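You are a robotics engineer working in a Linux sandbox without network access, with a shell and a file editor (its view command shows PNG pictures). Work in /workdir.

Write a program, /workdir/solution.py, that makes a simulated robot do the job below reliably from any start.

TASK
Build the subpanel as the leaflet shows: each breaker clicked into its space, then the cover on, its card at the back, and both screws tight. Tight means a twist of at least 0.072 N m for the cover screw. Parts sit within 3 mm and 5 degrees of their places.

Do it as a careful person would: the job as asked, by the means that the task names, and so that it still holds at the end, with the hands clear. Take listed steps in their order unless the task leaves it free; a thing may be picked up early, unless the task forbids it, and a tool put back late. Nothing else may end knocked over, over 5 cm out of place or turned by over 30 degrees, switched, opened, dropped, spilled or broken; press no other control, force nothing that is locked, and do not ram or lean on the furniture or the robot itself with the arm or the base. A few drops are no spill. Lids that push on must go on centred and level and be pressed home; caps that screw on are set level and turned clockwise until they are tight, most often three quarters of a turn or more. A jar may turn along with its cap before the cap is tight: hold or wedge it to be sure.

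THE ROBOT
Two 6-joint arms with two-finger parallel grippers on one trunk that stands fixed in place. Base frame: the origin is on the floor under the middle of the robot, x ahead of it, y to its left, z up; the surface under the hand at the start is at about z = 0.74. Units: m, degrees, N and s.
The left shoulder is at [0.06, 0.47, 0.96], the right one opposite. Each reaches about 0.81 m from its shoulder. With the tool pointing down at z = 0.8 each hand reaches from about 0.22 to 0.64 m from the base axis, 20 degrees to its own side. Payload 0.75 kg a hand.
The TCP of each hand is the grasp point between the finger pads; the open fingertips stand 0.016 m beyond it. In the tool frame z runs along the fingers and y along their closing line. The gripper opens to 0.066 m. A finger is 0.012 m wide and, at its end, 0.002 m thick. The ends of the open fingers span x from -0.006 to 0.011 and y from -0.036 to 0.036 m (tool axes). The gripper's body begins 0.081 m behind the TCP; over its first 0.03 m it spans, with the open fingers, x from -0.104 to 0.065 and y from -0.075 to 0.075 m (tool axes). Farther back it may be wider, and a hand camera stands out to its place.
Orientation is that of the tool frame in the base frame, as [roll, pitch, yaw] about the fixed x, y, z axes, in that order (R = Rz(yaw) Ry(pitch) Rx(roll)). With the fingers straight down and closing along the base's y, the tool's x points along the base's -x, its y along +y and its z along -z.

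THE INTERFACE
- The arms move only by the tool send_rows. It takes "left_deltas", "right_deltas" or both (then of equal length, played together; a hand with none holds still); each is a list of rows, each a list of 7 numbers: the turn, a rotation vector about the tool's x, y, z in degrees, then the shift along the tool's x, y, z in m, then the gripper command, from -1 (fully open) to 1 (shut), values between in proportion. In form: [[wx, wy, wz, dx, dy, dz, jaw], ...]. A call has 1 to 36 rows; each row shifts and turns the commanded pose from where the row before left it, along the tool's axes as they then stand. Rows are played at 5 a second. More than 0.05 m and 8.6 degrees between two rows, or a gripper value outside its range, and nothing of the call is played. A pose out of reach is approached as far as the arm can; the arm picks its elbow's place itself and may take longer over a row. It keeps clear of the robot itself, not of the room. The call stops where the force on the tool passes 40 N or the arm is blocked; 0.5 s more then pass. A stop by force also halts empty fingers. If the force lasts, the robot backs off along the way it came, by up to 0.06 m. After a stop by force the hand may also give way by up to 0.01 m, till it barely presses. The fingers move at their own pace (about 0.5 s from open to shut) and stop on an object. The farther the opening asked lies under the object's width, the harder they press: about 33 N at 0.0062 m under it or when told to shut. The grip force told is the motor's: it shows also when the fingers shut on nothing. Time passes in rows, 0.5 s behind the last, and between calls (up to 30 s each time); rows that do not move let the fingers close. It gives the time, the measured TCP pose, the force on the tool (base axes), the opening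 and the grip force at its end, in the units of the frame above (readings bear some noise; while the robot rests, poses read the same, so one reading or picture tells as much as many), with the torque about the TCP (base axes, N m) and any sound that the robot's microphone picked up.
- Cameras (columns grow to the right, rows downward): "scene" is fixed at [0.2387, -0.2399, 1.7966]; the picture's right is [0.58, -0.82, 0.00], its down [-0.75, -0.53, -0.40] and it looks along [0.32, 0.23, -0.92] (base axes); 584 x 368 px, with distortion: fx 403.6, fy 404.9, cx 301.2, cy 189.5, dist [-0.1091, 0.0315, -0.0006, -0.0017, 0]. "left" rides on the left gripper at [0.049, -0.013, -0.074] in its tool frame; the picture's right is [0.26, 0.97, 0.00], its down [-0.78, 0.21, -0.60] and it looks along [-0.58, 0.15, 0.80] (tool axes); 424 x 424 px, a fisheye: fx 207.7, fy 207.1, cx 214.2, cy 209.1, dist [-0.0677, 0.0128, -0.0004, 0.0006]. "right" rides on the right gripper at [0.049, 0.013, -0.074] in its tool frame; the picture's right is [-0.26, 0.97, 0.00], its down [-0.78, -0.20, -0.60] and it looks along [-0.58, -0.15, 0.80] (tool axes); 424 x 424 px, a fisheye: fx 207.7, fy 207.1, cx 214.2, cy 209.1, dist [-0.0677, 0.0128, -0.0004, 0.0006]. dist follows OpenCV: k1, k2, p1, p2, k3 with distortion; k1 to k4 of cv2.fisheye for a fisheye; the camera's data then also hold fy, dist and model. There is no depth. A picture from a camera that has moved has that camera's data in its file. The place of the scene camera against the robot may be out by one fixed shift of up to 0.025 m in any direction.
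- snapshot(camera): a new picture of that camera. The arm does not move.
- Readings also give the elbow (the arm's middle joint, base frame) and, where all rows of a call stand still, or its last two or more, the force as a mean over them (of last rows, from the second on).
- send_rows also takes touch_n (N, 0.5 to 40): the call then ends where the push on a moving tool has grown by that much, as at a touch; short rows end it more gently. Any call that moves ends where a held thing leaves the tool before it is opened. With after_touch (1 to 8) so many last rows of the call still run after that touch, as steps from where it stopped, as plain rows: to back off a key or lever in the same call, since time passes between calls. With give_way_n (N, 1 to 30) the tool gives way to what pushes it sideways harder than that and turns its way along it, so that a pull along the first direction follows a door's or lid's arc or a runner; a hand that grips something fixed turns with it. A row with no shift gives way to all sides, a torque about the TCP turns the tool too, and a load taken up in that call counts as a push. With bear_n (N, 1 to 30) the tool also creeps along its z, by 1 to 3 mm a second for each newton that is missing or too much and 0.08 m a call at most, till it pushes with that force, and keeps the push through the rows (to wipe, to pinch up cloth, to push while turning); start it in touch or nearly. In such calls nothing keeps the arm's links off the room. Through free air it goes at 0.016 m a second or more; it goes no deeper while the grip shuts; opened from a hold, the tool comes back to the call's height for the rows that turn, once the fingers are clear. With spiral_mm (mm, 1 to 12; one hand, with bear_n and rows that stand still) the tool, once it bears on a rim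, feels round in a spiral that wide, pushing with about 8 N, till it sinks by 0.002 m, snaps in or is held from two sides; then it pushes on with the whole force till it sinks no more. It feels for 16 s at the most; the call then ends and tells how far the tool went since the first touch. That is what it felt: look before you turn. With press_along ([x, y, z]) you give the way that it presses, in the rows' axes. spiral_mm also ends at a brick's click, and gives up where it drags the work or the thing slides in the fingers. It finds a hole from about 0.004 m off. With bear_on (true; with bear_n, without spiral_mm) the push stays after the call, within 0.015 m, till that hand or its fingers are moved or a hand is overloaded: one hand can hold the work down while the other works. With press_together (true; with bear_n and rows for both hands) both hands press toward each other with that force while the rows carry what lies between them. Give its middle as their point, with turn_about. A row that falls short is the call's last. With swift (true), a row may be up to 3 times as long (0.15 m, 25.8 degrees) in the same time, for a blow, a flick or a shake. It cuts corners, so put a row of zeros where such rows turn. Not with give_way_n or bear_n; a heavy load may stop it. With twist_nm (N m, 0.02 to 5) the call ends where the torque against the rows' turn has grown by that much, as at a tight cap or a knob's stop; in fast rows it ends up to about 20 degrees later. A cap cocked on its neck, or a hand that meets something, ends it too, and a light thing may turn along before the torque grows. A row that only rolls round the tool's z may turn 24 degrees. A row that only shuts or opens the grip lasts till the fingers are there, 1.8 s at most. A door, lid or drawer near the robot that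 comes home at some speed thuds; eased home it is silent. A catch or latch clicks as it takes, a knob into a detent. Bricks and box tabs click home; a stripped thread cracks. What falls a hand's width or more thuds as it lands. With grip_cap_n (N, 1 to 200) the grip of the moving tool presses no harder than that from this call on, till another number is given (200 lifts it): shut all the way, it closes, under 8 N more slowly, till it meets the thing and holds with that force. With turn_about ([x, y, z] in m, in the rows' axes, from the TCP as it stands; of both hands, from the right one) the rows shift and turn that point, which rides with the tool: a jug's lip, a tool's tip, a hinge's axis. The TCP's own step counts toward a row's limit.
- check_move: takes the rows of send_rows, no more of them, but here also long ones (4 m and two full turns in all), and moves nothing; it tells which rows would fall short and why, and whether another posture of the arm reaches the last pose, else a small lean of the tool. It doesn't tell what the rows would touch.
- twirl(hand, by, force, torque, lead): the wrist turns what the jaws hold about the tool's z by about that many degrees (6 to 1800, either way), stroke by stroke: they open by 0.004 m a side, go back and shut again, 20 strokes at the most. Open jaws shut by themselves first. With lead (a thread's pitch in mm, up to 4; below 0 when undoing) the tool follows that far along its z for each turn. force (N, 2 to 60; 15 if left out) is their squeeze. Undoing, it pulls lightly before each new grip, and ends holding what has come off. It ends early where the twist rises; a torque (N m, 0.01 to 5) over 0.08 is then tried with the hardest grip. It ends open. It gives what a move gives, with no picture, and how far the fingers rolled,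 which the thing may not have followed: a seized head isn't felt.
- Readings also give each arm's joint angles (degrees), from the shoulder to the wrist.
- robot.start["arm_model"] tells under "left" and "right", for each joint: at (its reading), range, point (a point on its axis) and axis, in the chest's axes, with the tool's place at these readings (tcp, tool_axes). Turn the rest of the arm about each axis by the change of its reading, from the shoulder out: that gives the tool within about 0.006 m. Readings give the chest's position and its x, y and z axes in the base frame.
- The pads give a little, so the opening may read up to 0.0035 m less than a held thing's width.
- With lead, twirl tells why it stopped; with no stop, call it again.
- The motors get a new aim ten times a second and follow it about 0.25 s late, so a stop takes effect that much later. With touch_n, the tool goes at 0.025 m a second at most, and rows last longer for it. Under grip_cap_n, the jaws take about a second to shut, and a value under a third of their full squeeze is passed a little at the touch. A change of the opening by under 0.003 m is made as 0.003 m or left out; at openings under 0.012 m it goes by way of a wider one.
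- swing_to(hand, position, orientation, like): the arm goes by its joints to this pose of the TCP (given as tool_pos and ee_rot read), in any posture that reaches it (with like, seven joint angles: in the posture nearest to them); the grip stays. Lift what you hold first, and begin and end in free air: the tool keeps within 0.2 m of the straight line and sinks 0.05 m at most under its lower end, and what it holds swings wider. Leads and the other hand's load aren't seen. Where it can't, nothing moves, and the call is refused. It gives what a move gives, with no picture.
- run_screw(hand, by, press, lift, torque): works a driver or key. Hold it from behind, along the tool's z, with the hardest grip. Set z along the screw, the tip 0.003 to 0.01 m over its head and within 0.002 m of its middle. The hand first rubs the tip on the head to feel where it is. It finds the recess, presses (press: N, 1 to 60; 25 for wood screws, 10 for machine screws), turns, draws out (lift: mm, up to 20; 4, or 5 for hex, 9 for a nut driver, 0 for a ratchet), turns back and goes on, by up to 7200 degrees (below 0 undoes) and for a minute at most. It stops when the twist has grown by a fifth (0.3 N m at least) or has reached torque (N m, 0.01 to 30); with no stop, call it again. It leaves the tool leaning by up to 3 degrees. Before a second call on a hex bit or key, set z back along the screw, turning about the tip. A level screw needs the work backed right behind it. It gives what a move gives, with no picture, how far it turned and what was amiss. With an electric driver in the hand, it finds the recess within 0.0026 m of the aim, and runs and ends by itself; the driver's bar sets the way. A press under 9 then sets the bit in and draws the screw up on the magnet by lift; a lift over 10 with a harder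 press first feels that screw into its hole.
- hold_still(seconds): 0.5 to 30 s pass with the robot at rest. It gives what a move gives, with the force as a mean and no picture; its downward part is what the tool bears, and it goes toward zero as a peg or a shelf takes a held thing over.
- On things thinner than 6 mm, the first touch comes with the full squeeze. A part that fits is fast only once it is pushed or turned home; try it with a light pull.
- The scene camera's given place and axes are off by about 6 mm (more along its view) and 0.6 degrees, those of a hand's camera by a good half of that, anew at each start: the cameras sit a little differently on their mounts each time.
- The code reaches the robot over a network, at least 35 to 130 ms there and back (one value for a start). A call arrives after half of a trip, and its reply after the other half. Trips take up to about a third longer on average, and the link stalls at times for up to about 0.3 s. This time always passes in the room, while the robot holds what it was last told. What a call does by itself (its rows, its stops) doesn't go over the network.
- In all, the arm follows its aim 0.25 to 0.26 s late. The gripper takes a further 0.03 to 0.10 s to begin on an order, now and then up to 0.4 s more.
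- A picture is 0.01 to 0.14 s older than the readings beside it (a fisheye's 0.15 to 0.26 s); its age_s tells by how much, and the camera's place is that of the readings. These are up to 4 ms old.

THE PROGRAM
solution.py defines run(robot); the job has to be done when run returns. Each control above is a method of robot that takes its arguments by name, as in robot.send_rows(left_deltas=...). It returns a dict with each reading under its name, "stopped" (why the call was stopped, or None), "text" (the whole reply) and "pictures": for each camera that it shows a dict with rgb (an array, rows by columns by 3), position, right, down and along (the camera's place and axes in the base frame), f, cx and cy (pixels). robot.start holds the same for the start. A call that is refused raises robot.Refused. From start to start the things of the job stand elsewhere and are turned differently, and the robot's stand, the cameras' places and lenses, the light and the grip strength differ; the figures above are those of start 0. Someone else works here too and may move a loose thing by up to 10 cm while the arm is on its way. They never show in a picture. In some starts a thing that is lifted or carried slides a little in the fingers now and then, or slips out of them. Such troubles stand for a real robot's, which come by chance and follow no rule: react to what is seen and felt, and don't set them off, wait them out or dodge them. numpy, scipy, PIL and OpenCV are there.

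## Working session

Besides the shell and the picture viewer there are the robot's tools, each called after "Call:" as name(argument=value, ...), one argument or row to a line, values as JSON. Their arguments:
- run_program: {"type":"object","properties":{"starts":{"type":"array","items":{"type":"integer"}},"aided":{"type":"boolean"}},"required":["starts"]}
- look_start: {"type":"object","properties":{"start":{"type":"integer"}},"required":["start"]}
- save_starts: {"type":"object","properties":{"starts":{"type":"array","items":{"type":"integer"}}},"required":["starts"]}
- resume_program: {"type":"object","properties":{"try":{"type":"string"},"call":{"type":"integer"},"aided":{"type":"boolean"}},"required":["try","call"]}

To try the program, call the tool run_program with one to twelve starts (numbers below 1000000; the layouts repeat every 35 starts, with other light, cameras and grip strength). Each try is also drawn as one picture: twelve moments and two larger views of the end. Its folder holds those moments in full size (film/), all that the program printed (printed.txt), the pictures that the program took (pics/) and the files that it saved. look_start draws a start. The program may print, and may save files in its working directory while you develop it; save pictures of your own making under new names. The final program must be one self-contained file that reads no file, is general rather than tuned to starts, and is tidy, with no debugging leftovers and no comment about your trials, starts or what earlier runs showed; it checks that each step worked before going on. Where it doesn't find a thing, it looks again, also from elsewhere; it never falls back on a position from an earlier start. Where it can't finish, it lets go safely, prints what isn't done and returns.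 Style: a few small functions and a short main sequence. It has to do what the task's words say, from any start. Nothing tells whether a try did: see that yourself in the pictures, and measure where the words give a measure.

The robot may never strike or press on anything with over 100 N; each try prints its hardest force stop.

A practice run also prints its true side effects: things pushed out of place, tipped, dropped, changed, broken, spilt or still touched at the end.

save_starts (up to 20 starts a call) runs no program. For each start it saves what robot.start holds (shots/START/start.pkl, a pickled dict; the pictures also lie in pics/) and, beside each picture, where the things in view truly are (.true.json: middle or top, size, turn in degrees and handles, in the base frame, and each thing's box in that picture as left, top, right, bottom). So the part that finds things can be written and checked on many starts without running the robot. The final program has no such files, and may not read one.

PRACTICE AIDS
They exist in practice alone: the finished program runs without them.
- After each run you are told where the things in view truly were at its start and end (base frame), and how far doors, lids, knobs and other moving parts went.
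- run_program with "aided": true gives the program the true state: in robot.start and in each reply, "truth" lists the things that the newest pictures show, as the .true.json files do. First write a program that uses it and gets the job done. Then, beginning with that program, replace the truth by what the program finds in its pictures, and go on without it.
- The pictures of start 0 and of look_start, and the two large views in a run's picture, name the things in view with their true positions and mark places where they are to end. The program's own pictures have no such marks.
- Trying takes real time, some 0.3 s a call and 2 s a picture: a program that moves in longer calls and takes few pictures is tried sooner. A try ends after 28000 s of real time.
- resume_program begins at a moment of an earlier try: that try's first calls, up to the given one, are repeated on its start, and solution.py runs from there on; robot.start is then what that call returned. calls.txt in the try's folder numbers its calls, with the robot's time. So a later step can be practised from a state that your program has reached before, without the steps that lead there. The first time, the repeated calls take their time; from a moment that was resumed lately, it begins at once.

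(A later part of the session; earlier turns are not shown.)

```bash
cd /workdir && cat src/l_screws.py src/m_driver.py src/n_main.py
```

```text
# ---------------------------------------------------------------- the screws

NARROW, ROUND_HEAD = 0.014, 0.018
PITCH = 0.0008
SWEEP, STARTED, DOWN_AT = 300, 800, 2700
TAPS = np.array([0, -0.8, 0, 1.2, -1.5]) / 1000
RUBS = np.array([0, -1, -2, -3, -2, -1, 0, 1, 2, 3, 4, 2, 0]) * 0.00055
UPRIGHT = (1000, 1000, 0, 0.3, 0.3, 0.1)


def over_hole(shop, grip, side):
    """A screw's frame in the box, tip on the cover's face, for which the right hand has room and leans across its arm."""
    arm, box, options = shop.right, shop.one("box"), []
    for yaw in range(0, 360, 5):
        M = box.pose @ hole(side) @ frame(rot(Z, yaw)) @ grip.frame
        if reaches(arm, lifted(M, 0.02), 5) and reaches(arm, lifted(M, -0.01), 5):
            room = hand_at(lifted(M, -0.009), NARROW).room(shop.named("box", "stand", "leaflet"), 0.002)
            options.append((-room, strain(arm, M) + 150 * abs(M[:2, 2] @ unit(M[:2, 3] - SHOULDER[arm.hand][:2])), yaw))
    if not options or min(options)[0] > 0.002:
        raise Setback("the hand does not reach the screw hole")
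    log("facing", min(options), arm.joints_for(box.pose @ hole(side) @ frame(rot(Z, min(options)[2])) @ grip.frame))
    return hole(side) @ frame(rot(Z, min(options)[2]))


def screw_grip(shop, screw, others, margin=0.003):
    """A grip from which the right hand's camera looks along the screw, or None."""
    grips = [grip for grip in (grips_for(screw) if upright(screw) else screw_grips(43))[1::2]
             if reaches(shop.right, screw.pose @ grip.frame, 1000 * margin) and can_grip(shop.right, screw, grip, others, margin)]
    return min(grips, key=lambda grip: strain(shop.right, screw.pose @ grip.frame), default=None)


def fetch_screw(shop):
    """A screw that lies fit to be taken, with the grip for it."""
    for _ in range(6):
        screws = shop.named("screw")
        for screw in screws:
            grip = screw_grip(shop, screw, shop.others(screw))
            if grip:
                return screw, grip
        if not (any(move(shop, screw, [None], screw_grip, home={"left": (0.5, 0), "right": (0.46, -0.42)}) for screw in screws)
                or any(make_room(shop, screw) for screw in screws) or any(shove(shop, screw) for screw in screws)):
            break
    raise Setback("no screw can be taken")


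def feel_in(arm, M, point):
    """Lowers a held screw till it bears lightly and rubs its tip over the hole, line by line; tells whether it went in."""
    arm.aim(lifted(M, 0.001), (0.025, 0.017, 0.009), point, UPRIGHT)
    arm.steady(lifted(M, 0.001), point)
    J, command, start, rubs, forces, T = arm.jacobian(point), arm.command.copy(), arm.q[0], list(RUBS), [], []
    onward, side, bearing = unit(M[:3, 2] * [1, 1, 0]), np.sign(J[:2, 0] @ M[:2, 2]), 0
    for _ in range(45):
        height, before = gap(M @ point, arm.tool @ point)[2], bearing
        bearing = forces[-1] - min(np.median(forces[:3]), 3) if height < 0.004 and forces else 0
        entered = height < -0.0042 and max(bearing, before) < 2.5
        if entered or not rubs or bearing > (2.5 if height < -0.0032 and len(rubs) < len(RUBS) - 2 else 7):
            break
        if bearing < 1.8 or height < -0.0035 and bearing < 4:
            command -= LIFT * np.clip(height / 4, 0.0006, 0.0015) / J[2, 1]
        else:
            goal = start + side * rubs.pop(0) / norm(J[:2, 0])
            command[0] = goal + 0.2 * np.sign(goal - arm.q[0]) + arm.bias[0]
        arm.send(command + (10 if height > -0.003 else 6) * WAG)
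        forces.append(arm.force[2])
        at = 1000 * gap(M @ point, arm.tool @ point)[:3]
        T.append("%.1f,%.1f,%.1f/%.1f" % (at @ onward, at @ np.cross(Z, onward), at[2], forces[-1]))
    log("  feel", *T, len(rubs))
    return entered


def offer_screw(shop, screw, grip, side, across):
    """Brings the held screw over its hole, feels it in and lets go; tells whether it went in."""
    arm, box = shop.right, shop.one("box")
    place, point = lifted(over_hole(shop, grip, side) @ grip.frame, -0.0022), inv(grip.frame)
    travel(shop, arm, lifted(box.pose @ place, 0.027), [(screw, grip)])
    sight_in(shop, arm, screw, grip)
    advance(arm, lifted(box.pose @ place, 0.014), 0.004)
    sight_in(shop, arm, screw, grip)
    M = shift(*across * unit(np.cross(Z, (box.pose @ place)[:3, 2]))) @ box.pose @ place
    if not feel_in(arm, M, point):
        arm.dip(0.016 + gap(arm.tool, M)[2], point=point)
        return False
    arm.line(lifted(M, -0.0075), 0.001, free=False)
    check_hold(arm, screw, grip)
    let_go(arm, grip._replace(opening=NARROW))
    note(shop, arm.look(), screw.at(box.pose @ hole(side) @ shift(0, 0, -0.011)), "entered")
    return True


def enter_screw(shop, side):
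    """Sets a screw into a hole. A miss shifts it in the fingers, so it is then laid down and taken afresh."""
    for across in TAPS:
        screw, planned = fetch_screw(shop)
        grip = take(shop, shop.right, screw, planned)
        check_hold(shop.right, screw, planned)
        if offer_screw(shop, screw, grip, side, across):
            return shop.things.remove(screw)
        put_back(shop, shop.right, *shop.right.holding)
    raise Setback("the screw does not find its hole")


def twirl(arm, M, sweep):
    """Comes down on a screw's head, turns it clockwise and rises again; gives the angle, None if no head was felt."""
    arm.settle(arm.above(M, arm.tool[2, 3] - M[2, 3]), 1.0, 3)
    slack = arm.dip(M[2, 3] + 0.004 - arm.tool[2, 3])
    arm.dip(M[2, 3] - arm.tool[2, 3], slack)
    arm.settle(M, 0.8, 4)
    a = gap(M, arm.tool)[:3] * 1000
    start, angle, slack = arm.q[5], None, 0.0
    if abs(arm.grip(0) - 0.0075) < 0.002:
        arm.send([arm.command + ROLL * step for step in np.linspace(0, sweep, 7)[1:]], twist_nm=0.09)
        angle = arm.q[5] - start
    log("twirl", a.round(1), arm.opening, angle and round(angle), (gap(M, arm.tool)[:3] * 1000).round(1), round(arm.twist, 2), (arm.reply["stopped"] or "")[30:60])
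    arm.grip(ROUND_HEAD)
    for _ in range(4):
        if arm.tool[2, 3] < M[2, 3] + 0.006:
            slack = arm.dip(M[2, 3] + 0.009 - arm.tool[2, 3], slack)
    return angle


def run_down(shop, side, turned, enough):
    """Turns a screw on with the fingertips, at most till its head meets the cover; tells whether there was one in the hole.

    After a miss the fingers come crosswise, which catches a screw that leans in its hole."""
    arm, box, stops, misses, crosswise = shop.right, shop.one("box"), 0, 0, 0

    def over(height, roll=0):
        return pointing(arm.hand, (box.pose @ hole(side))[:3, 3] + (TIP[2, 3] + height) * Z, roll=roll - SWEEP / 2)
    arm.grip(ROUND_HEAD)
    travel(shop, arm, over(0.03))
    confirm(shop, arm.look(), box)
    advance(arm, over(0.013))
    while turned < enough and stops < (2 if turned > 1900 else 4) and misses < 4:
        confirm(shop, arm.look(), box)
        if crosswise:
            arm.roll_to(over(0, crosswise))
        angle = twirl(arm, over(max(0.0013, 0.004 - PITCH * turned / 360 - 0.001 * misses), crosswise), SWEEP - crosswise)
        arm.roll_to(over(0))
        if angle is None:
            misses, crosswise = misses + 1, 90 - crosswise
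        else:
            turned, stops, crosswise = turned + angle, stops + (angle < SWEEP - crosswise - 20), 0
    arm.line(over(0.04))
    note(shop, arm.look(), Thing("screw", SCREW, box.pose @ hole(side) @ shift(0, 0, -0.0185)), "run down", turned)
    return turned > STARTED or stops > 1


def start_screw(shop, side):
    """Gets a screw into one hole and a few turns down. One that is seen nowhere may stand in the hole already."""
    if not (missing(shop, ["screw"]) and run_down(shop, side, 0, STARTED)):
        enter_screw(shop, side)
        if not run_down(shop, side, 0, STARTED):
            raise Setback("the screw is not in its hole")
    shop.screws[side] = "started"
    shop.kit.remove(next(part for part in shop.kit if part.name == "screw"))


# ---------------------------------------------------------------- the screwdriver

POINT = -0.102 * Z
PADS = shift(0.005, 0, 0.004)
DRIVING_Y = -0.185
STROKE = 170
BEARING = 7
TIGHT = 0.22
AIMS = np.array([(0, 0), (0, 0), (0, 0), (0, 1.5), (0, -1.5), (0, 0), (1.5, 0), (-1.5, 0), (0, 0), (0, 0)]) / 1000


def push_box(shop):
    """Pushes the closed box along by its left wall, till the right hand reaches both screws with the driver."""
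    arm = shop.left
    for _ in range(4):
        box = shop.one("box")
        way = shift(0, DRIVING_Y - box.pose[1, 3], 0)
        if way[1, 3] > -0.025:
            return
        grip = min(pinches((0, 138.5, 35), rot(X, -50) @ -Z, X, 0, 66), key=lambda grip: strain(arm, box.pose @ grip.frame))
        clear_away(shop, [zone([box, box.at(box.pose @ way @ way), hand_at(backed(box.pose @ grip.frame, 0.035), OPEN)])])
        arm.grip(OPEN)
        travel(shop, arm, backed(box.pose @ grip.frame, 0.035))
        arm.line(box.pose @ way @ grip.frame, 0.006, free=False)
        log("pushed", gap(box.pose @ way @ grip.frame, arm.tool) * [1000, 1000, 1000, 1, 1, 1], arm.force)
        box.pose = box.pose @ shift(0, apply(inv(box.pose @ grip.frame), arm.tool[:3, 3]) @ grip.frame[1, :3], 0)
        arm.line(backed(arm.tool, 0.04), free=False)
        for view in look_round(shop, apply(box.pose, (0, 0, 0.07)), 0.22, 1, first=shop.right):
            confirm(shop, view, box, SEEN_BEFORE * 2, AROUND)
    raise Setback("the box cannot be pushed along")


def driver_grip(shop, driver, others, margin=0.003):
    """A grip on the handle in which the right hand leans toward the driver's point, or None."""
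    grips = [grip for tilt in (45, 35, 25) for toward in [rot(Y, -tilt) @ -X] for grip in sorted(
        pinches(63 * Z + 9 * toward, toward, Y, 32, 14), key=lambda grip: strain(shop.right, driver.pose @ grip.frame))]
    return next((grip for grip in grips if reaches(shop.right, driver.pose @ grip.frame, 1000 * margin)
                 and can_grip(shop.right, driver, grip, others, margin)), None)


def fetch_driver(shop):
    for _ in range(4):
        driver = shop.one("driver")
        grip = driver_grip(shop, driver, shop.others(driver))
        if grip:
            return driver, grip
        if not (move(shop, driver, [X], driver_grip, home={"left": (0.5, 0), "right": (0.45, -0.5)})
                or make_room(shop, driver) or fish_out(shop, driver) or shove(shop, driver)):
            break
    raise Setback("the screwdriver cannot be taken")


def swivelled(grip, degrees):
    """The grip once the thing has turned about the fingers' closing line."""
    return grip._replace(frame=grip.frame @ PADS @ frame(rot(Y, -degrees)) @ inv(PADS))


def point_at(place, R, grip):
    """The tool frame, turned by R, that has the held driver's point at a place."""
    return frame(R, place - R @ apply(inv(grip.frame), POINT))


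def straighten(shop, driver, grip):
    """Swivels the held driver against the box's end wall till its point is on the hand's axis; gives the new grip."""
    arm, box, (x, _, z) = shop.right, shop.one("box"), apply(inv(grip.frame), POINT)
    R, wall = box.pose[:3, :3] @ rot(Z, -90 * np.sign(x)) @ DOWN, apply(box.pose, (0, -0.141, 0.045))
    grips = [swivelled(grip, angle) for angle in np.linspace(0, -heading((z, x)), int(abs(x) / 0.005) + 2)]
    travel(shop, arm, point_at(wall - 0.025 * box.pose[:3, 1], R, grip), [(driver, grip)])
    check_hold(arm, driver, grip)
    arm.carried, arm.swivelled = [(driver, grips[-1])], True
    path = between(arm.tool, point_at(wall, R, grip), 0.005) + [point_at(wall, R, grip) for grip in grips]
    arm.follow([arm.joints_for(M) for M in path], free=False)
    arm.line(shift(*-0.04 * box.pose[:3, 1]) @ arm.tool, free=False)
    return grips[-1]


def black_point(view, guess):
    """Where, level with a guess, the driver's black point shows against the bench."""
    places = guess + grid(-0.025, 0.025, -0.025, 0.025, 0.0004, 0).reshape(-1, 3)
    side, light = unit(np.cross(Z, guess - view.camera[:3, 3])), view.tones[..., 0].copy()

    def shade(across, heights):
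        offsets = [(a * side + z * Z) / 1000 for a, z in itertools.product(across, heights)]
        return sample(light, view.pixels(places[:, None] + offsets)).mean(1)
    contrast = np.min([shade([0], (-5, -7)), shade([5], (0, 4)), shade([-5], (0, 4))], axis=0) - shade((-1, 0, 1), (1, 3, 5))
    near = norm(places - places[contrast.argmax()], axis=1) < 0.005
    return np.average(places[near], axis=0, weights=np.maximum(contrast[near] - 0.7 * contrast.max(), 1e-9))


def watch_point(shop, driver, grip, spot):
    """The circle that the left camera sees the driver's point run as the wrist rolls: its radius and its height."""
    arm, length = shop.right, apply(inv(grip.frame), POINT)[2]
    shown = [pointing("right", spot + length * Z, roll=roll) for roll in (135, 45, -45, -135)]
    around = shop.others(driver) + [hand_at(M, arm.opening) for M in shown]
    M = next((M for M in vantages(shop.left, spot + 0.02 * Z, 0.15, around) if hand_at(M, OPEN).middle[1] > spot[1] + 0.06), None)
    if M is None:
        return None
    travel(shop, shop.left, M)
    shop.left.parked = True
    travel(shop, arm, shown[0], [(driver, grip)])
    turns, offsets = [], []
    for M in shown:
        arm.line(M, 0.027)
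        arm.rest()
        check_hold(arm, driver, grip)
        axis, view = apply(arm.tool, length * Z), shop.left.look()
        turns += list(np.c_[arm.tool[:2, :2], np.eye(2)])
        offsets += list((black_point(view, axis) - axis)[:2])
        note(shop, view, driver.at(arm.tool @ inv(grip.frame)), "side")
    park(shop, arm)
    park(shop, shop.left)
    circle, sight_line = np.linalg.lstsq(turns, offsets, rcond=None)[0], axis - view.camera[:3, 3]
    longer = circle[2:] @ sight_line[:2] * sight_line[2] / (sight_line[:2] @ sight_line[:2])
    log("circle", circle * 1000, (turns @ circle - offsets) * 1000, "length", length * 1000, longer * 1000, sight_line, arm.opening)
    return np.r_[circle[:2], length + longer] if abs(turns @ circle - offsets).max() < 0.002 else None


def find_point(shop, driver, grip):
    """The grip on the driver, with its point measured and near the hand's axis."""
    for x, y in ((0.16, 0.03), (0.17, -0.01), (0.15, 0.06)) * 2:
        if abs(apply(inv(grip.frame), POINT)[0]) > 0.012:
            grip = straighten(shop, driver, grip)
        before, point = apply(inv(grip.frame), POINT), watch_point(shop, driver, grip, apply(shop.one("box").pose, (x, y, 0.035)))
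        if point is not None:
            R = Rotation.align_vectors([PADS[:3, 3] - point], [Z])[0].as_matrix()
            grip = grip._replace(frame=shift(*POINT) @ inv(frame(R, point)))
            if abs(point[0]) < 0.012 and abs(point - before)[2] < 0.006:
                return grip
    raise Setback("the screwdriver's point is not seen")


class Driving:
    """The held driver upright over a screw. Only the shoulder raises and lowers it, so that its point keeps its way."""

    def __init__(self, shop, driver, grip, side):
        self.arm, self.driver, self.grip, self.slack = shop.right, driver, grip, np.zeros(6)
        self.strokes, self.on_head = 0, True
        self.point, self.head = inv(grip.frame) @ shift(*POINT), shop.one("box").pose @ hole(side)
        self.yaw = min(range(0, 360, 3), key=lambda yaw: abs(self.arm.joints_for(self.over(0.02, yaw=yaw))[5] + STROKE / 2))
        travel(shop, self.arm, self.over(0.03, yaw=self.yaw), [(driver, grip)])
        driver.pose = self.arm.tool @ inv(grip.frame)
        confirm(shop, self.arm.look(), shop.one("box"))
        self.head = shop.one("box").pose @ hole(side) @ shift(0, 0, 0.003)

    def over(self, height, offset=(0, 0), yaw=0):
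        return self.head @ frame(rot(Z, yaw), (*offset, height)) @ inv(self.point)

    @property
    def height(self):
        return (self.arm.tool @ self.point)[2, 3] - self.head[2, 3]

    def bear(self, angle, place=None):
        """Bears down while it turns the driver clockwise with its point kept at a place."""
        arm, J = self.arm, self.arm.jacobian(self.point)
        path = np.linspace(arm.q, arm.q + ROLL * angle, int(abs(angle) / 8) + 2)[1:]
        path[:, 1] -= COMPLIANCE[1] * BEARING * np.degrees(J[2, 1])
        for q in path if angle else ():
            M = forward(arm.hand, q * (1 - LIFT) + arm.q * LIFT + arm.error[:6]) @ self.point
            q[[0, 4]] += np.linalg.solve(J[:2, [0, 4]], place - M[:2, 3])
        arm.follow(path, self.slack, free=False)
        check_hold(arm, self.driver, self.grip)

    def touch(self):
        """Lowers the point till it stays put, and takes that for the height of the head."""
        heights = [1, 1, 1, self.height]
        while len(heights) < 20 and -0.012 < heights[-1] < heights[-4] - 0.001:
            if heights[-1] > max(0.005, heights[-2] - 0.001):
                self.slack = self.slack + 0.12 * LIFT
            self.bear(0)
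            heights.append(self.height)
        log("  set", (np.array(heights[3:]) * 1000).round(1), (((self.arm.tool @ self.point)[:2, 3] - self.head[:2, 3]) * 1000).round(1), self.arm.force)
        self.head = lifted(self.head, max(self.height, 0) if self.strokes else self.height)

    def stroke(self, offset):
        """Sets the point on the head, turns it and draws it out; tells whether the screw got tight."""
        arm, twists, T = self.arm, [0, 0], []
        M = self.over(0, offset, self.yaw)
        self.slack = arm.aim(M, (0.028, 0.018, 0.009 if self.strokes else 0.012), self.point, UPRIGHT)
        arm.steady(M, self.point)
        self.touch()
        start, place = arm.q[5], (self.over(0, offset) @ self.point)[:2, 3]
        while len(twists) < 30 and arm.q[5] - start < STROKE + 40 * (twists[-1] > 0.08) and min(twists[-2:]) < TIGHT:
            self.bear(25 if twists[-1] < 0.08 else 5, place)
            twists.append(arm.twist)
            T.append(f"{arm.q[5] - start:.0f}:{arm.twist:.2f}/{self.height * 1000:.1f}")
        for _ in range(5):
            if arm.twist > 0.09:
                self.bear(-2.5, place)
        log("  turn", *T, "unwound", round(arm.q[5] - start), round(arm.twist, 2), arm.opening, arm.force, (((arm.tool @ self.point)[:2, 3] - place) * 1000).round(1))
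        self.strokes, self.on_head = self.strokes + 1, self.height > -0.002
        arm.dip(0.02 - self.height, point=self.point)
        return min(twists[-2:]) > TIGHT


def lay_down(shop, arm, driver, grip, place):
    """Sets the swivelled driver's point on the bench and lowers the hand till the grip is as it was at first."""
    M, side, now = place.pose @ grip.frame, np.sign(apply(inv(grip.frame), POINT)[0]), arm.carried[0][1]
    spot = apply(place.pose, POINT) * [1, 1, 0] + BENCH * Z
    path = [point_at(spot, M[:3, :3], swivelled(now, side * angle)) for angle in range(-6, 90, 2)]
    path = [F for F in path if F[2, 3] > M[2, 3] + 0.001]
    travel(shop, arm, lifted(path[0], 0.02), arm.carried)
    arm.follow([arm.joints_for(F) for F in between(arm.tool, path[0], 0.005) + path], free=False)
    log("laid", gap(path[-1], arm.tool) * [1000, 1000, 1000, 1, 1, 1], arm.force)
    let_go(arm, grip)
    driver.pose = place.pose
    confirm(shop, arm.look(), driver, 2 * SEEN_BEFORE, AROUND)


def tighten(shop, driver, grip, side):
    """Tightens one screw, measuring the driver's point anew whenever it has slid off the head; gives the grip."""
    work = None
    for offset in AIMS:
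        if not (work and work.on_head and work.strokes < 3):
            grip = find_point(shop, driver, grip)
            work = Driving(shop, driver, grip, side)
        if work.stroke(offset):
            shop.screws[side] = "tight"
            return grip
    shop.screws[side] = "loose"
    shop.kit.append(Thing("screw", SCREW, np.eye(4)))
    raise Setback("a screw does not get tight")


def tighten_screws(shop):
    driver, grip = fetch_driver(shop)
    take(shop, shop.right, driver, grip)
    for side in reversed(shop.screws):
        if shop.screws[side] != "tight":
            grip = tighten(shop, driver, grip, side)


def put_driver_down(shop):
    if shop.right.holding:
        put_back(shop, shop.right, *shop.right.holding)


def screw_cover(shop):
    push_box(shop)
    for side in shop.screws:
        if shop.screws[side] == "loose":
            start_screw(shop, side)
            checkpoint(shop, f"in{side}")
    for side in reversed(shop.screws):
        if shop.screws[side] == "started":
            run_down(shop, side, STARTED, DOWN_AT)
            shop.screws[side] = "down"
    checkpoint(shop, "down")
    tighten_screws(shop)


# ---------------------------------------------------------------- the job

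KIT = ("box", "cover", "leaflet", "driver", "screw", "screw", *[colour for colour, _ in ORDER])
STEPS = [*[(f"the {colour} breaker at space {int(space)}", insert_breaker, colour, space) for colour, space in ORDER],
         ("the cover", put_cover_on), ("the screws", screw_cover), ("putting the screwdriver down", put_driver_down)]


def run(robot):
    shop = Workshop(robot, KIT)
    for number, (_, step, *arguments) in enumerate(STEPS):
        if not persist(shop, step, *arguments):
            print("not done:", ", ".join(what for what, *_ in STEPS[number:]))
            break
        checkpoint(shop, number)
    for arm in shop.arms:
        park(shop, arm)
```

```bash
cd /workdir && cat src/f_hunt.py src/g_plan.py
```

```text
# ---------------------------------------------------------------- finding a part that lies anyhow

FREE = np.array([0.006, 0.006, 0.006, 8, 8, 8])
BEARINGS = unit(np.array([v for v in itertools.product(range(-2, 3), repeat=3) if np.abs(v).max() == 2], float))


class Surprise:
    """What a view shows that the known things don't explain: for each paint, the log odds that a pixel has it instead."""

    def __init__(self, view, things):
        pixels = np.stack(np.meshgrid(*[np.arange(1.0, n, 3) for n in view.rgb.shape[1::-1]]), -1)
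        depth, paint, owner = (a.reshape(pixels.shape[:2]) for a in trace(view, view.rays(pixels).reshape(-1, 3), things))
        known = (paint < HIDDEN) & ~np.isin(owner, [k for k, thing in enumerate(things) if thing.name == "leaflet"])
        fits = np.log(0.1 + likeness(sample(view.tones, pixels)[..., None, :], np.arange(HIDDEN)))
        nearby = cv2.dilate(np.uint8(paint[..., None] == np.arange(HIDDEN)), np.ones((3, 3)))
        self.odds = (fits - np.where(nearby, fits, -2.3).max(-1, keepdims=True)) * known[..., None]
        self.view, self.depth = view, depth * known

    def at(self, points, paints):
        """The odds for these paints at these points, weighted by how large they show."""
        u, v = np.moveaxis(np.clip(self.view.pixels(points) / 3, 0, np.array(self.depth.shape[::-1]) - 1).astype(int), -1, 0)
        away = norm(points - self.view.camera[:3, 3], axis=-1)
        return self.odds[v, u, paints] * (away < self.depth[v, u] + 0.004) / (away ** 2 + 0.01)


@functools.lru_cache(None)
def aspects(solid):
    """For each bearing, points of a solid that show from there, their paints and the area that they cover."""
    screen, found = grid(*[-solid.radius, solid.radius] * 2, solid.radius / 30, 2 * solid.radius).reshape(-1, 3), []
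    for bearing in BEARINGS:
        origins = solid.middle + Rotation.align_vectors([bearing], [Z])[0].apply(screen)
        depth, paint = solid.cast(origins, -bearing[None])
        hits = np.flatnonzero(np.isfinite(depth))
        some = hits[np.linspace(0, len(hits) - 1, 89).astype(int)]
        found.append((origins[some] - depth[some, None] * bearing, paint[some], len(hits)))
    return [np.array(column) for column in zip(*found)]


def evidence(solid, turns, middles, surprises):
    """How much better each of these poses of a solid explains the views."""
    (points, paints, areas), R, total = aspects(solid), turns.as_matrix(), 0
    for surprise in surprises:
        k = (np.einsum("ni,nij->nj", surprise.view.camera[:3, 3] - middles, R) @ BEARINGS.T).argmax(1)
        shown = (points[k] - solid.middle) @ R.transpose(0, 2, 1) + middles[:, None]
        total = total + areas[k] * surprise.at(shown, paints[k]).mean(1)
    return total


def guesses(solid, surprises, cells, chance, count=2000):
    """Random poses of a solid, each with a point of one of its paints in a cell where the views agree on that paint."""
    points, paints, _ = aspects(solid)
    for paint in np.unique(paints):
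        votes = sum(np.clip(surprise.at(cells, paint), -10, 20) for surprise in surprises)
        anchors = cells[np.argsort(-votes)[(600 * chance.random(count) ** 3).astype(int)]]
        turns = Rotation.random(count, chance)
        yield turns, anchors - turns.apply(chance.choice(points[paints == paint], count) - solid.middle)


def search(part, views, things, spot, cell=0.005):
    """The pose near a spot, clear of the known things, in which a part explains the views best; and how well it fits."""
    chance, solid, surprises = np.random.default_rng(), part.solid, [Surprise(view, things) for view in views]
    area = np.repeat(spot[:2], 2) + [-0.17, 0.17] * 2
    cells = np.stack([grid(*area, cell, height) for height in BENCH + cell * np.arange(-1, 32)], 2)
    taken = (cells[..., 2] < BENCH) | np.array([np.any([thing.solid.distance(apply(inv(thing.pose), row.reshape(-1, 3))) < 0
                                                        for thing in things], 0) for row in cells]).reshape(cells.shape[:3])

    def rated(turns, middles):
        inner = (solid.inner[::3] - solid.middle) @ turns.as_matrix().transpose(0, 2, 1) + middles[:, None]
        index = np.clip(np.round((inner - cells[0, 0, 0]) / cell).astype(int), 0, np.array(taken.shape) - 1)
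        clash = taken[tuple(np.moveaxis(index, -1, 0))].mean(1) + (part.name == "cover") * (turns.apply(Z)[:, 2] < 0.3)
        return (evidence(solid, turns, middles, surprises) + 2e4) * np.exp(-3 * clash)
    turns, middles = zip(*guesses(solid, surprises, cells[~taken], chance))
    turns, middles = Rotation.concatenate(turns), np.vstack(middles)
    scores = rated(turns, middles)
    for count, size in zip(np.geomspace(300, 6, 36).astype(int), np.geomspace(0.4, 0.04, 36)):
        parents = np.argsort(-scores)[:count].repeat(1 + 900 // count).reshape(count, -1)
        steps = size * chance.normal(size=parents.shape + (6,)) * chance.random(parents.shape + (1,))
        steps[:, 0] = 0
        turns = Rotation.from_rotvec(steps.reshape(-1, 6)[:, 3:]) * turns[parents.ravel()]
        middles = middles[parents.ravel()] + 0.03 * steps.reshape(-1, 6)[:, :3]
        scores = rated(turns, middles)
        best = scores.reshape(count, -1).argmax(1) + parents.shape[1] * np.arange(count)
        turns, middles, scores = turns[best], middles[best], scores[best]
    options = [part.at(frame(R, middle - R @ solid.middle)) for R, middle in zip(turns.as_matrix(), middles)]
    log("search", scores.round())
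    match, best = max(((fit(option, views, things, loose=FREE), option) for option in options), key=lambda hit: hit[0])
    if part.name == "driver":
        best.pose = best.pose @ frame(rot(Z, heading(best.pose[2])))
    flat = resting(best.at(frame(Rotation.align_vectors([Z], [top_side(best)])[0].as_matrix()) @ best.pose), best.middle, 0)
    return match, flat if fit(flat, views, things) > 0.9 * match else best


# ---------------------------------------------------------------- grips, places and ways

LIMITS = np.array([[-120, -80, 12, -135, 12, -168], [120, 68, 160, 135, 122, 168]])
REACH = 0.596
CLEAR_HEIGHT = BENCH + 0.12
TIP = shift(0.003, 0, 0.0165)
TAB = np.array([-49.6, 0, 14.5])
HEAD = 0.0202 * Z
SPOTS = grid(0.26, 0.62, -0.58, 0.49, 0.02).reshape(-1, 3)

Grip = collections.namedtuple("Grip", "frame width opening")


def pinches(tip, toward, closing, width, spare):
    """The two grips, in a thing's frame (mm), whose fingers point one way and close along another."""
    R = np.array([np.cross(closing, toward), closing, toward]).T
    return [Grip(frame(R @ rot(Z, flip), np.divide(tip, 1000)) @ inv(TIP), width / 1000, min(OPEN, (width + spare) / 1000))
            for flip in (0, 180)]


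def leaning(tip, closing, tilts, width, spare, onward=0.0):
    """Grips from above that lean about their closing line; the fingers' lowest corner is level with `tip`."""
    grips = []
    for tilt in [s * tilt for tilt in tilts for s in ((1, -1) if tilt else (1,))]:
        toward = rot(closing, tilt) @ -Z
        grips += pinches(tip + onward * toward * [1, 1, 0] + 6 * norm(toward[:2]) * Z, toward, closing, width, spare)
    return grips


def nose_grips(breaker, tilts):
    """Grips on the ends of a breaker's nose that keep the fingers off its shoulders."""
    half = 1000 * breaker.solid.half[1]
    depth = min(20, half + 5)
    return [grip for tilt in tilts for grip in leaning(
        (60.3 + depth * max(0, np.tan(np.radians(tilt - 70)))) * Z, X, [tilt], 43, 15, depth - half)]


def end_grips(breaker):
    """Grips across a lying breaker's foot and shoulder."""
    side, half = np.sign(breaker.pose[2, 1]), 1000 * breaker.solid.half[1]
    return [grip for tilt in (30, 20, 45, 55) for end in (1, -1) for grip in pinches(
        (end * (24.5 + 6 * np.cos(np.radians(tilt))), side * (half - 17), 29.3),
        rot(Z, -end * side * tilt) @ (-side * Y), Z, 58.5, 8)]


@functools.lru_cache(None)
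def tight_grips(solid):
    """Shallow grips from all sides on the driver's handle or on a breaker's nose, ends and sides."""
    if solid is DRIVER:
        return [grip for z, width in ((60, 32), (40, 30), (82, 32), (10, 25)) for roll in (0, 20, -20, 35, -35)
                for tilt in (0, 25, -25) for toward in [rot(Z, roll) @ rot(Y, tilt) @ -X]
                for grip in pinches(z * Z + 4 * toward, toward, rot(Z, roll) @ Y, width, 10)]
    half, breaker = 1000 * solid.half[1], Thing("breaker", solid, np.eye(4))
    spots = ([(X, 43, (0, y, z)) for y in (6 - half, 0, half - 6) for z in (64, 68)]
             + [(Z, 58.5, (x, y, 29.3)) for x in (-33, -29, 29, 33) for y in (6 - half, 0, half - 6)]
             + [(Y, 2 * half, (x, 0, z)) for x in (-28, 0, 28) for z in (8, 30, 50, 64) if z < 58 or x == 0])
    grips = [grip for closing, width, spot in spots for angle in range(0, 360, 15)
             for toward in [rot(closing, angle) @ np.roll(closing, 1)] for grip in pinches(spot + 4 * toward, toward, closing, width, 11)]
    return sorted((grip for grip in grips if hand_at(grip.frame, grip.width + 0.003).room([breaker]) > 0),
                  key=lambda grip: norm(grip.frame[:3, 3] - solid.middle))


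def grips_for(thing):
    """The ways to hold a thing, the best first."""
    if thing.name == "driver":
        return [grip for roll in (0, 20, -20) for tilt in (0, 20, -20, 40, -40) for toward in [rot(Z, roll) @ rot(Y, tilt) @ -X]
                for grip in pinches(60 * Z + (6 - abs(roll) / 10) * toward, toward, rot(Z, roll) @ Y, 32, 13)]
    if thing.name == "cover":
        return (leaning(TAB, X, (25, 10, 40, 55), 10.6, 20) + leaning(TAB, Y, (25, 10, 40, 55), 42, 18))
    if thing.name == "screw" and upright(thing):
        return [grip for yaw in range(0, 360, 20) for grip in screw_grips(43, yaw)]
    if thing.name == "screw":
        tilts = (90, 70, 110) if on_cover(thing) else (43, 65, 90, 112, 120, 125, 130, 135, 33, 38)
        return [grip._replace(frame=shift(*HEAD) @ frame(rot(thing.pose[2, :3], skew)) @ shift(*-HEAD) @ grip.frame)
                for skew in (0, 12, -12, 25, -25, 45, -45, 65, -65) for tilt in tilts for grip in screw_grips(tilt)] + end_to_end(thing)
    sides = [grip for x in (0, 22, -22) for tilt in range(-135, 136, 15) for toward in [rot(Y, tilt) @ -Z]
             for grip in pinches((x, 0, 38) + 5 * toward, toward, Y, 2000 * thing.solid.half[1], 16)]
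    standing, lying = nose_grips(thing, (0, 20, 35, 50)) + sides, nose_grips(thing, (55, 65, 75, 90)) + end_grips(thing)
    return [grip for grip in (lying + standing if abs(thing.pose[2, 1]) > 0.7 else standing + lying)
            if grip.frame[:3, 2] @ thing.pose[2, :3] < -0.45]


def screw_grips(tilt, yaw=0):
    """Grips on a screw's head with the fingers' corners; at tilt 0 they would point along the screw."""
    toward, closing = rot(Z, yaw) @ rot(Y, -tilt) @ -Z, rot(Z, yaw) @ Y
    return pinches(1000 * HEAD + 3.2 * toward + 3.2 * np.sign(90 - tilt) * np.cross(closing, toward), toward, closing, 7.9, 14)


def end_to_end(screw):
    """Grips on both ends of a lying screw, for one that lies along something."""
    down = -screw.pose[2, :3]
    closing = unit(Z - down[2] * down)
    return [grip for aside in (0, 3, -3, 5, -5) for tilt in (0, 20, -20) for grip in pinches(
        11 * Z + (2.7 - abs(tilt) / 10) * down + aside * np.cross(closing, down), rot(closing, tilt) @ down, closing, 22, 10)]


def reaches(arm, M, spare=0):
    """Whether the arm reaches a tool frame with so many mm and degrees to spare."""
    if not 0.25 < stretch(arm.hand, M) < REACH - spare / 1000 or M[0, 3] - WRIST * M[0, 2] < 0.14:
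        return False
    q = arm.joints_for(M)
    return (q > LIMITS[0] + spare).all() and (q < LIMITS[1] - spare).all()


def backed(M, distance):
    return M @ shift(0, 0, -distance)


def raised(hand, M, height):
    """A tool frame lifted, and drawn toward the shoulder if the arm is too short for that."""
    wrist = M[:3, 3] - WRIST * M[:3, 2] + height * Z - SHOULDER[hand]
    pull = min(0, np.sqrt(REACH ** 2 - wrist[2] ** 2) / norm(wrist[:2]) - 1)
    return shift(*(pull * wrist[:2]), height) @ M


def can_grip(arm, thing, grip, others, margin=0.003):
    """Whether the open hand reaches this grip and has room on its way to it."""
    M = thing.pose @ grip.frame
    if not (reaches(arm, M) and reaches(arm, backed(M, 0.035), -3)) or hand_at(M, grip.opening).lowest < BENCH - 0.001:
        return False
    if any(norm(gap(M, F) * POSE_WEIGHT) < 10 for F in arm.blocked):
        return False
    M = lifted(M, 0.004 * (thing.name == "screw"))
    ways = [M, backed(M, 0.035), raised(arm.hand, M, 0.04), raised(arm.hand, backed(M, 0.035), 0.04)]
    return all(hand_at(F, grip.opening).room(others, margin) >= margin for F in ways)


def overhead(arm, M, load, things):
    """A tool frame moved up, and back from the leaflet, till the hand and its load clear everything."""
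    for _ in range(20):
        parts = [hand_at(M, OPEN)] + [thing.at(M @ inv(grip.frame)) for thing, grip in load]
        short = CLEAR_HEIGHT - min(part.lowest for part in parts)
        near = [thing.name for thing in things if short < 0.001 and thing.room(parts, 0.02) < 0.02]
        if short < 0.001 and not near:
            break
        inward = 0.015 * unit((SHOULDER[arm.hand] - M[:3, 3]) * [1, 1, 0])
        M = shift(*inward) @ M if "leaflet" in near else raised(arm.hand, M, max(short, 0.01 * bool(near)))
    return M


def route(arm, M, load, things):
    """Joint angles from where the arm is, up, across and down to a tool frame."""
    def joints(F):
        return np.clip(arm.joints_for(F), LIMITS[0] - 3, LIMITS[1] + 3)
    A, B = overhead(arm, arm.tool, load, things), overhead(arm, M, load, things)
    count = int(abs((joints(B) - joints(A)) / [5, 5, 5, 7, 7, 8]).max()) + 2
    across = [overhead(arm, forward(arm.hand, q + arm.error[:6]), load, things)
              for q in np.linspace(joints(A), joints(B), count)[1:]]
    return [joints(F) for F in between(arm.tool, A, 0.02) + across + between(B, M, 0.015)]


def vantages(arm, point, distance, things):
    """Tool frames clear of everything from which the hand's camera sees a point well, the best first."""
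    for farther, lean, slant, roll in itertools.product((0, 0.03, 0.06, 0.1), (5, 20, 35, 50), (0, -20, 20), (0, -70, 70, -140, 140)):
        M = pointing(arm.hand, point, lean, slant, roll)
        camera = M @ arm.mount
        sight_line = unit(camera[:3, 2] - 0.5 * camera[:3, 1])
        M[:3, 3] += point - (distance + farther) * sight_line - camera[:3, 3]
        hand = hand_at(M, OPEN)
        if reaches(arm, M, 3) and hand.lowest > BENCH + 0.02 and hand.room(things) > 0.015:
            yield M


def free_spots(others, home):
    """Spots on the bench, the roomy ones near `home` first."""
    room = np.min([other.solid.distance(apply(inv(other.pose), SPOTS + 0.005 * Z)) for other in others], axis=0)
    order = np.argsort(0.2 * norm(SPOTS[:, :2] - home, axis=1) - np.minimum(room, 0.08))
    return SPOTS[order][room[order] > 0.03]


def strain(arm, M):
    """How far the arm is from an easy posture, and its camera from looking down."""
    return abs(arm.joints_for(M)[3:] - [0, 65, 0]) @ [1, 0.7, 0.15] + 40 * (M @ arm.mount)[2, 2]


def find_place(arm, thing, grip, up, others, spots, good, keep_out):
    """A place on the bench where this arm can set the thing down, and that `good` accepts."""
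    turned = [resting(thing, np.zeros(3), yaw, up) for yaw in range(0, 360, 15)]
    tools = np.array([option.pose @ grip.frame for option in turned])
    if hand_at(tools[0], grip.opening).lowest < BENCH - 0.001:
        return None
    wrists = tools[:, :3, 3] - WRIST * tools[:, :3, 2] - SHOULDER[arm.hand]
    for spot in spots * [1, 1, 0]:
        places = [turned[k].at(shift(*spot) @ turned[k].pose)
                  for k in np.flatnonzero(norm(wrists + spot, axis=1) < REACH - 0.015)]
        places = [place for place in places if reaches(arm, place.pose @ grip.frame, 12)]
        for place in sorted(places, key=lambda option: strain(arm, option.pose @ grip.frame)):
            if place.room(others + keep_out, 0.02) >= 0.02 and can_grip(arm, place, grip, others, 0.01) and good(place):
                return place
    return None


def in_the_way(things, thing, goal, margin):
    """Those things that the thing would come too close to as it slides to a goal."""
    steps = [thing.at(pose) for pose in between(thing.pose, goal, 0.02, 5)]
    return [other for other in things if other.room(steps) < min(margin, other.room([thing]) - 0.002)]


def zone(things):
    """The convex space that these things take up."""
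    corners = np.vstack([apply(thing.pose, thing.solid.corners) for thing in things])
    return Thing("zone", Solid([("zone", 1000 * corners[ConvexHull(corners).vertices])], 12), np.eye(4))
```

```bash
cd /workdir && cat src/h_act.py src/z_dev.py; cat build.py bundle.py m_full.py
```

```text
# ---------------------------------------------------------------- looking, taking and putting

# Hand poses about the shoulder: azimuth toward the middle, radius, height, lean, slant and roll.
SURVEY = ((-8, 0.36, 0.96, -10, 15, 0), (15, 0.32, 0.98, -15, -20, 45), (52, 0.42, 0.97, -10, 0, 85),
          (55, 0.55, 0.93, 15, 20, 115), (36, 0.65, 0.92, 35, 0, 160), (5, 0.65, 0.92, 35, 0, 160),
          (12, 0.50, 0.94, 5, -25, 70), (25, 0.52, 0.92, -5, 0, 0), (52, 0.52, 0.96, -5, -10, -20),
          (35, 0.40, 0.95, 10, 25, -70), (0, 0.50, 0.94, 15, -20, -105), (18, 0.65, 0.92, 35, 0, -160))
TRIES = 14
WEIGHTS = {"cover": 4.8, "green": 2.0, "screw": 0.0}
SEEN_BEFORE = np.array([0.005, 0.005, 0.0005, 0.2, 0.2, 4])
AROUND = ((15, 0), (-15, 0), (0, 15), (0, -15))
ONE_SPACE_OFF = [(0, 25.4 * spaces) for spaces in (-3, -2, -1, 1, 2, 3)]


class Setback(Exception):
    """A step has gone wrong, and the things have to be found again."""


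class Workshop:
    """The arms, the things as they were last seen, and the parts that are not yet built in."""

    def __init__(self, robot, kit):
        self.arms = self.right, self.left = Arm(robot, "right"), Arm(robot, "left")
        self.kit = [Thing(name, SOLIDS[name], np.eye(4)) for name in kit]
        self.things, self.stale, self.calibrated, self.middle = [], True, False, None
        self.swings, self.screws = itertools.cycle((0, -12, 8, -5, 4)), {-1: "loose", 1: "loose"}

    def named(self, *names):
        return [thing for thing in self.things if thing.name in names]

    def one(self, name):
        if not self.named(name):
            raise Setback(f"the {name} is not in sight")
        return self.named(name)[0]

    def others(self, thing):
        return [other for other in self.things if other is not thing]

    def use_up(self, part):
        self.things.remove(part)
        self.kit.remove(next(other for other in self.kit if other.name == part.name))


def travel(shop, arm, M, load=()):
    """Takes a hand over everything to a tool frame, with the other arm out of the way."""
    for other in shop.arms:
        if other is not arm and not other.parked:
            park(shop, other)
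    arm.parked, arm.carried = False, load
    if not cross(shop, arm, M):
        raise Setback(f"the {arm.hand} arm was stopped on its way")


def cross(shop, arm, M):
    things = [thing for thing in shop.things if thing not in [held for held, _ in arm.carried]]
    if arm.unsure:
        arm.line(overhead(arm, arm.tool, arm.carried, things))
        arm.sync()
    return arm.follow(route(arm, M, arm.carried, things))


def park(shop, arm):
    arm.parked = True
    M = pointing(arm.hand, SHOULDER[arm.hand] * [1, 1.1, 0] + [0.26, 0, 1.02])
    cross(shop, arm, overhead(arm, M, arm.carried, []))


def tour(shop, arm, swing):
    """Pictures of this arm's half of the bench, and with each where the camera sits on the hand as read."""
    side, shots = -np.sign(SHOULDER[arm.hand][1]), []
    arm.grip(OPEN)
    for azimuth, radius, height, lean, slant, roll in SURVEY:
        spot = SHOULDER[arm.hand] * [1, 1, 0] + radius * rot(Z, side * (azimuth + swing))[:, 0] + height * Z
        travel(shop, arm, pointing(arm.hand, spot, lean, side * slant, side * roll))
        arm.rest()
        picture = arm.picture()
        shots.append((picture, inv(read_pose(arm.reply, arm.hand)) @ camera_frame(picture)))
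    if not shop.calibrated:
        arm.mount = nudged(arm.mount, np.mean([gap(arm.mount, mount) for _, mount in shots], axis=0))
    return [arm.view(picture) for picture, _ in shots]


def look_round(shop, point, distance, count, apart=18, first=None):
    """Close views of a point from several sides, by the first or else the nearest hand that gets them."""
    views = []
    for arm in sorted(shop.arms, key=lambda arm: (arm is not first, norm(point - SHOULDER[arm.hand]))):
        for M in itertools.islice(vantages(arm, point, distance, shop.things), 40):
            toward = unit(point - (M @ arm.mount)[:3, 3])
            if len(views) < count and all(toward @ unit(point - view.camera[:3, 3]) < np.cos(np.radians(apart)) for view in views):
                arm.grip(OPEN)
                travel(shop, arm, M)
                views.append(arm.look())
        if len(views) > count / 2:
            break
    return views


def inspect(shop, screw, arm=None, turns=range(0, 360, 10)):
    """Looks closely at what may be a screw; tells whether it is one."""
    views, before = look_round(shop, screw.middle, 0.125, 3, first=arm), screw.pose
    views = [over_steel(view, shop.one("box")) for view in views] if on_cover(screw) else views
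    match = fit_screw(screw, views, shop.things, turns) if views else 0
    for view in views:
        note(shop, view, screw, "inspect", match, before)
    return match > 0.35


def hunt(shop, part, spots):
    """Looks closely at some spots for a part that may lie on, in or against other things."""
    known, best = shop.things, (0.25, None)
    for spot in np.multiply(spots, [1, 1, 0]) + BENCH * Z:
        if best[0] < 0.4:
            shop.things = known + [Thing("unknown", UNKNOWN, shift(*spot))]
            views = look_round(shop, spot + 0.04 * Z, 0.23, 7, 27)
            shop.things = known
            for _ in range(3):
                if views and best[0] < 0.4:
                    best = max(best, search(part, views, known, spot), key=lambda hit: hit[0])
            for view in views:
                note(shop, view, best[1], "hunt", best[0])
    known += filter(None, best[1:])


def hunt_on_cover(shop, side):
    box = shop.one("box")
    views = look_round(shop, (box.pose @ hole(side))[:3, 3], 0.125, 3)
    refine(box, views, shop.things, SEEN_BEFORE)
    match, screw = find_on_cover(views, box, side) if views else (0, None)
    for view in views:
        note(shop, view, screw, "on cover", match)
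    if match > 0.45:
        shop.things.insert(0, screw)


def missing(shop, names):
    return [part for number, part in enumerate(shop.kit) if part.name in names
            and len(shop.named(part.name)) <= [other.name for other in shop.kit[:number]].count(part.name)]


def survey(shop):
    """Finds everything on the bench, looking again from elsewhere while a part is missing."""
    views, before = [], shop.things
    for swing in itertools.islice(shop.swings, 3):
        views += tour(shop, shop.right, swing) + tour(shop, shop.left, swing)
        if not shop.calibrated:
            errors = {arm.hand: arm.error for arm in shop.arms}
            calibrate(views, {arm.hand: arm.mount for arm in shop.arms}, errors)
            shop.right.error, shop.left.error, shop.calibrated = errors["right"], errors["left"], True
        shop.things = find_things(views, shop.kit, before) + [Thing("stand", STAND, np.eye(4))]
        for part in missing(shop, ("cover", "driver", *COLOURS)) if before else ():
            gone = [thing.middle for thing in before if thing.name == part.name and not covered(thing.middle, shop.named(part.name))]
            hunt(shop, part, gone + [shop.one("box").middle])
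        if not missing(shop, ("box", "cover", "driver", *COLOURS)):
            break
    shop.middle = shop.one("box").middle[1] if shop.middle is None else shop.middle
    shop.things += find_holder(views, shop.things, (0.4, 0.8, shop.middle - 0.55, shop.middle + 0.55))
    for screw in find_screws(views, shop.things, (0.2, 0.82, shop.middle - 0.6, shop.middle + 0.6))[:6]:
        if missing(shop, ["screw"]) and inspect(shop, screw):
            shop.things.append(screw)
    for side, state in shop.screws.items():
        if state == "loose" and missing(shop, ["screw"]) and not shop.named("cover"):
            hunt_on_cover(shop, side)
    shop.stale = False
    keep(views, shop)
    log("surveyed", *[(t.name, t.middle.round(3)) for t in shop.things])


def confirm(shop, view, thing, loose=SEEN_BEFORE, guesses=(), about=None):
    """Corrects the pose of a thing that should be in this view; `guesses` are shifts (mm) to try besides."""
    others, best = shop.others(thing), (0.07, None)
    start = levelled(thing.pose, BENCH) if thing.name == "box" else thing.pose
    for number, guess in enumerate([(0, 0), *guesses]):
        option = thing.at(shift(*rot(Z, heading(start[:3, 0])) @ np.r_[guess, 0] / 1000) @ start)
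        edges = refine(option, [view], others, loose, about, (16, 6, 3))
        match = (edges > 0.3) * edges * agreement(option, [view], others) / (1.15 if number else 1)
        best = max(best, (match, option.pose), key=lambda hit: hit[0])
    before, thing.pose = thing.pose, thing.pose if best[1] is None else best[1]
    note(shop, view, thing, "confirm", best[0], before)
    if best[1] is None:
        raise Setback(f"the {thing.name} is not where it was")


def check_hold(arm, thing, grip):
    if abs(arm.opening - grip.width) > min(0.005, grip.width / 4):
        raise Setback(f"the {thing.name} is not in the fingers")


def held_as(shop, arm, view, thing, grip):
    """The grip as the hand's camera shows it."""
    check_hold(arm, thing, grip)
    thing.pose = before = view.tool @ inv(grip.frame)
    if thing.name == "screw":
        return grip
    options = {reach: thing.at(before) for reach in ((6, 3), (12, 5, 3), (24, 8, 3))}
    match, reach = max((refine(option, [view], shop.others(thing), IN_HAND, view.tool @ TIP, reach) - reach[0] / 500, reach)
                       for reach, option in options.items())
    thing.pose = options[reach].pose if match > 0.3 else before
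    note(shop, view, thing, "held", match, before)
    return grip._replace(frame=inv(thing.pose) @ view.tool)


def advance(arm, M, step=0.006, at_most=None):
    """Goes straight to a tool frame; if something is in the way it backs off and keeps clear of that frame from then on."""
    start = arm.tool
    if not arm.line(M, step) or arm.settle(M, 3, 3) > 8 or at_most and arm.settle(M, 1.2, 3) > at_most:
        log("blocked", gap(arm.tool, M) * [1000, 1000, 1000, 1, 1, 1], arm.force)
        arm.blocked.append(M)
        arm.line(start, free=False)
        raise Setback(f"something is in the {arm.hand} hand's way")


def approach(shop, arm, thing, grip):
    """Brings the open fingers round a thing."""
    arm.grip(grip.opening)
    travel(shop, arm, backed(thing.pose @ grip.frame, 0.035))
    if thing.name != "screw":
        confirm(shop, arm.look(), thing, guesses=ONE_SPACE_OFF if thing.name == "box" else AROUND)
    M = lifted(thing.pose @ grip.frame, 0.002 * (thing.name == "screw"))
    advance(arm, backed(M, 0.025))
    advance(arm, M, at_most=6 if grip.width > 0.05 else 10)


def pinch_screw(shop, arm, screw, grip):
    """Picks up a screw right after a close look, since it hardly shows between the fingers; gives the grip."""
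    if not inspect(shop, screw, arm, range(-20, 21, 10)):
        raise Setback("the screw is not where it was")
    approach(shop, arm, screw, grip)
    for depth in [0] if upright(screw) else np.arange(0, 0.008, 0.0015):
        arm.press([lifted(screw.pose @ grip.frame, -depth)] * 2, -1.5 * Z * (not upright(screw)))
        log("   touch", depth, arm.force, round(1000 * gap(screw.pose @ grip.frame, arm.tool)[2], 1))
        if arm.force[2] > 3:
            break
    width = 0.0035 if arm.grip(0) < 0.005 else grip.width
    centring = apply(inv(grip.frame), HEAD)[1] - apply(inv(arm.tool) @ screw.pose, HEAD)[1]
    rise = gap(screw.pose @ grip.frame, arm.tool)[2] * (not upright(screw))
    screw.pose = shift(*centring * arm.tool[:3, 1] + rise * Z) @ screw.pose
    note(shop, arm.look(), screw, "pinched", arm.opening)
    grip = Grip(inv(screw.pose) @ arm.tool, width, grip.opening)
    arm.line(raised(arm.hand, arm.tool, 0.016), 0.004, free=False)
    return grip


def take(shop, arm, thing, grip):
    """Grips a thing; gives the grip as it came out."""
    if thing.name == "screw":
        grip = pinch_screw(shop, arm, thing, grip)
    else:
        approach(shop, arm, thing, grip)
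        arm.grip(0)
    arm.load, arm.holding = WEIGHTS.get(thing.name, 1.0), (thing, grip, thing.at(thing.pose))
    note(shop, None, thing, "taken", arm.opening, arm.tool @ inv(grip.frame))
    check_hold(arm, thing, grip)
    return grip


def let_go(arm, grip):
    arm.load, arm.holding, arm.carried, arm.swivelled = 0.0, None, (), False
    arm.grip(grip.opening)
    arm.line(backed(arm.tool, 0.035), 0.006, free=False)


def put(shop, arm, thing, grip, place):
    travel(shop, arm, lifted(place.pose @ grip.frame, 0.025), [(thing, grip)])
    grip = held_as(shop, arm, arm.look(), thing, grip)
    M = place.pose @ grip.frame
    advance(arm, lifted(M, 0.005))
    arm.settle(lifted(M, 0.005), 1.5, 2)
    arm.line(lifted(M, -0.0015), 0.002, free=False)
    let_go(arm, grip)
    thing.pose = place.pose
    if thing.name != "screw":
        confirm(shop, arm.look(), thing)
    elif not inspect(shop, thing):
        raise Setback("the screw has rolled away")


def put_back(shop, arm, thing, grip, place):
    """Puts a held thing back where it was taken, or on a free spot if that was off the bench or too tight."""
    others, standing = shop.others(thing), thing.name == "screw" and upright(place)
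    if standing or place.lowest > BENCH + 0.003 or arm.swivelled and place.room(shop.named("box")) < 0.03:
        up = unit(unit(-grip.frame[:3, 2] * [1, 1, 0]) + 0.14 * Z) if standing else None
        place = find_place(arm, place, grip, up, others, free_spots(others, (0.45, -0.45)), lambda place: True, []) or place
    (lay_down if arm.swivelled else put)(shop, arm, thing, grip, place)


def set_down(shop):
    """Empties both hands."""
    for arm in shop.arms:
        arm.parked = False
    for arm in shop.arms:
        if arm.holding and arm.opening > 0.003:
            with contextlib.suppress(Setback):
                put_back(shop, arm, *arm.holding)
        if arm.holding:
            thing, grip, _ = arm.holding
            thing.pose = arm.tool @ inv(grip.frame)
            let_go(arm, grip)


def persist(shop, step, *arguments):
    """Does a step; after a setback it empties the hands, looks round and tries again. Tells whether it got done."""
    for _ in range(TRIES):
        try:
            if shop.stale:
                survey(shop)
                pick_up_strays(shop)
            step(shop, *arguments)
            return True
        except Setback as setback:
            log("SETBACK", setback)
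            set_down(shop)
            shop.stale = True
    return False


# ---- development only
def note(*a): pass
def log(*a): pass
def checkpoint(*a): pass
def keep(*a): pass
import glob,sys
src=''.join(open(f).read() for f in sorted(glob.glob('/workdir/src/*.py')))
open('/workdir/S.py','w').write(src)
"""bundle.py MAIN.py : self-contained solution.py with the dev harness"""
import sys,os
os.system('python3 /workdir/build.py')
out='import sys,types\n'
for n in ('S','dev'):
    out+=f"_m=sys.modules['{n}']=types.ModuleType('{n}');exec(compile({open(f'/workdir/{n}.py').read()!r},'/workdir/{n}.py','exec'),_m.__dict__)\n"
open('/workdir/solution.py','w').write(out+open(sys.argv[1]).read())
import S,dev
from dev import *
@guarded
def run(robot):
    S.run(robot)
```

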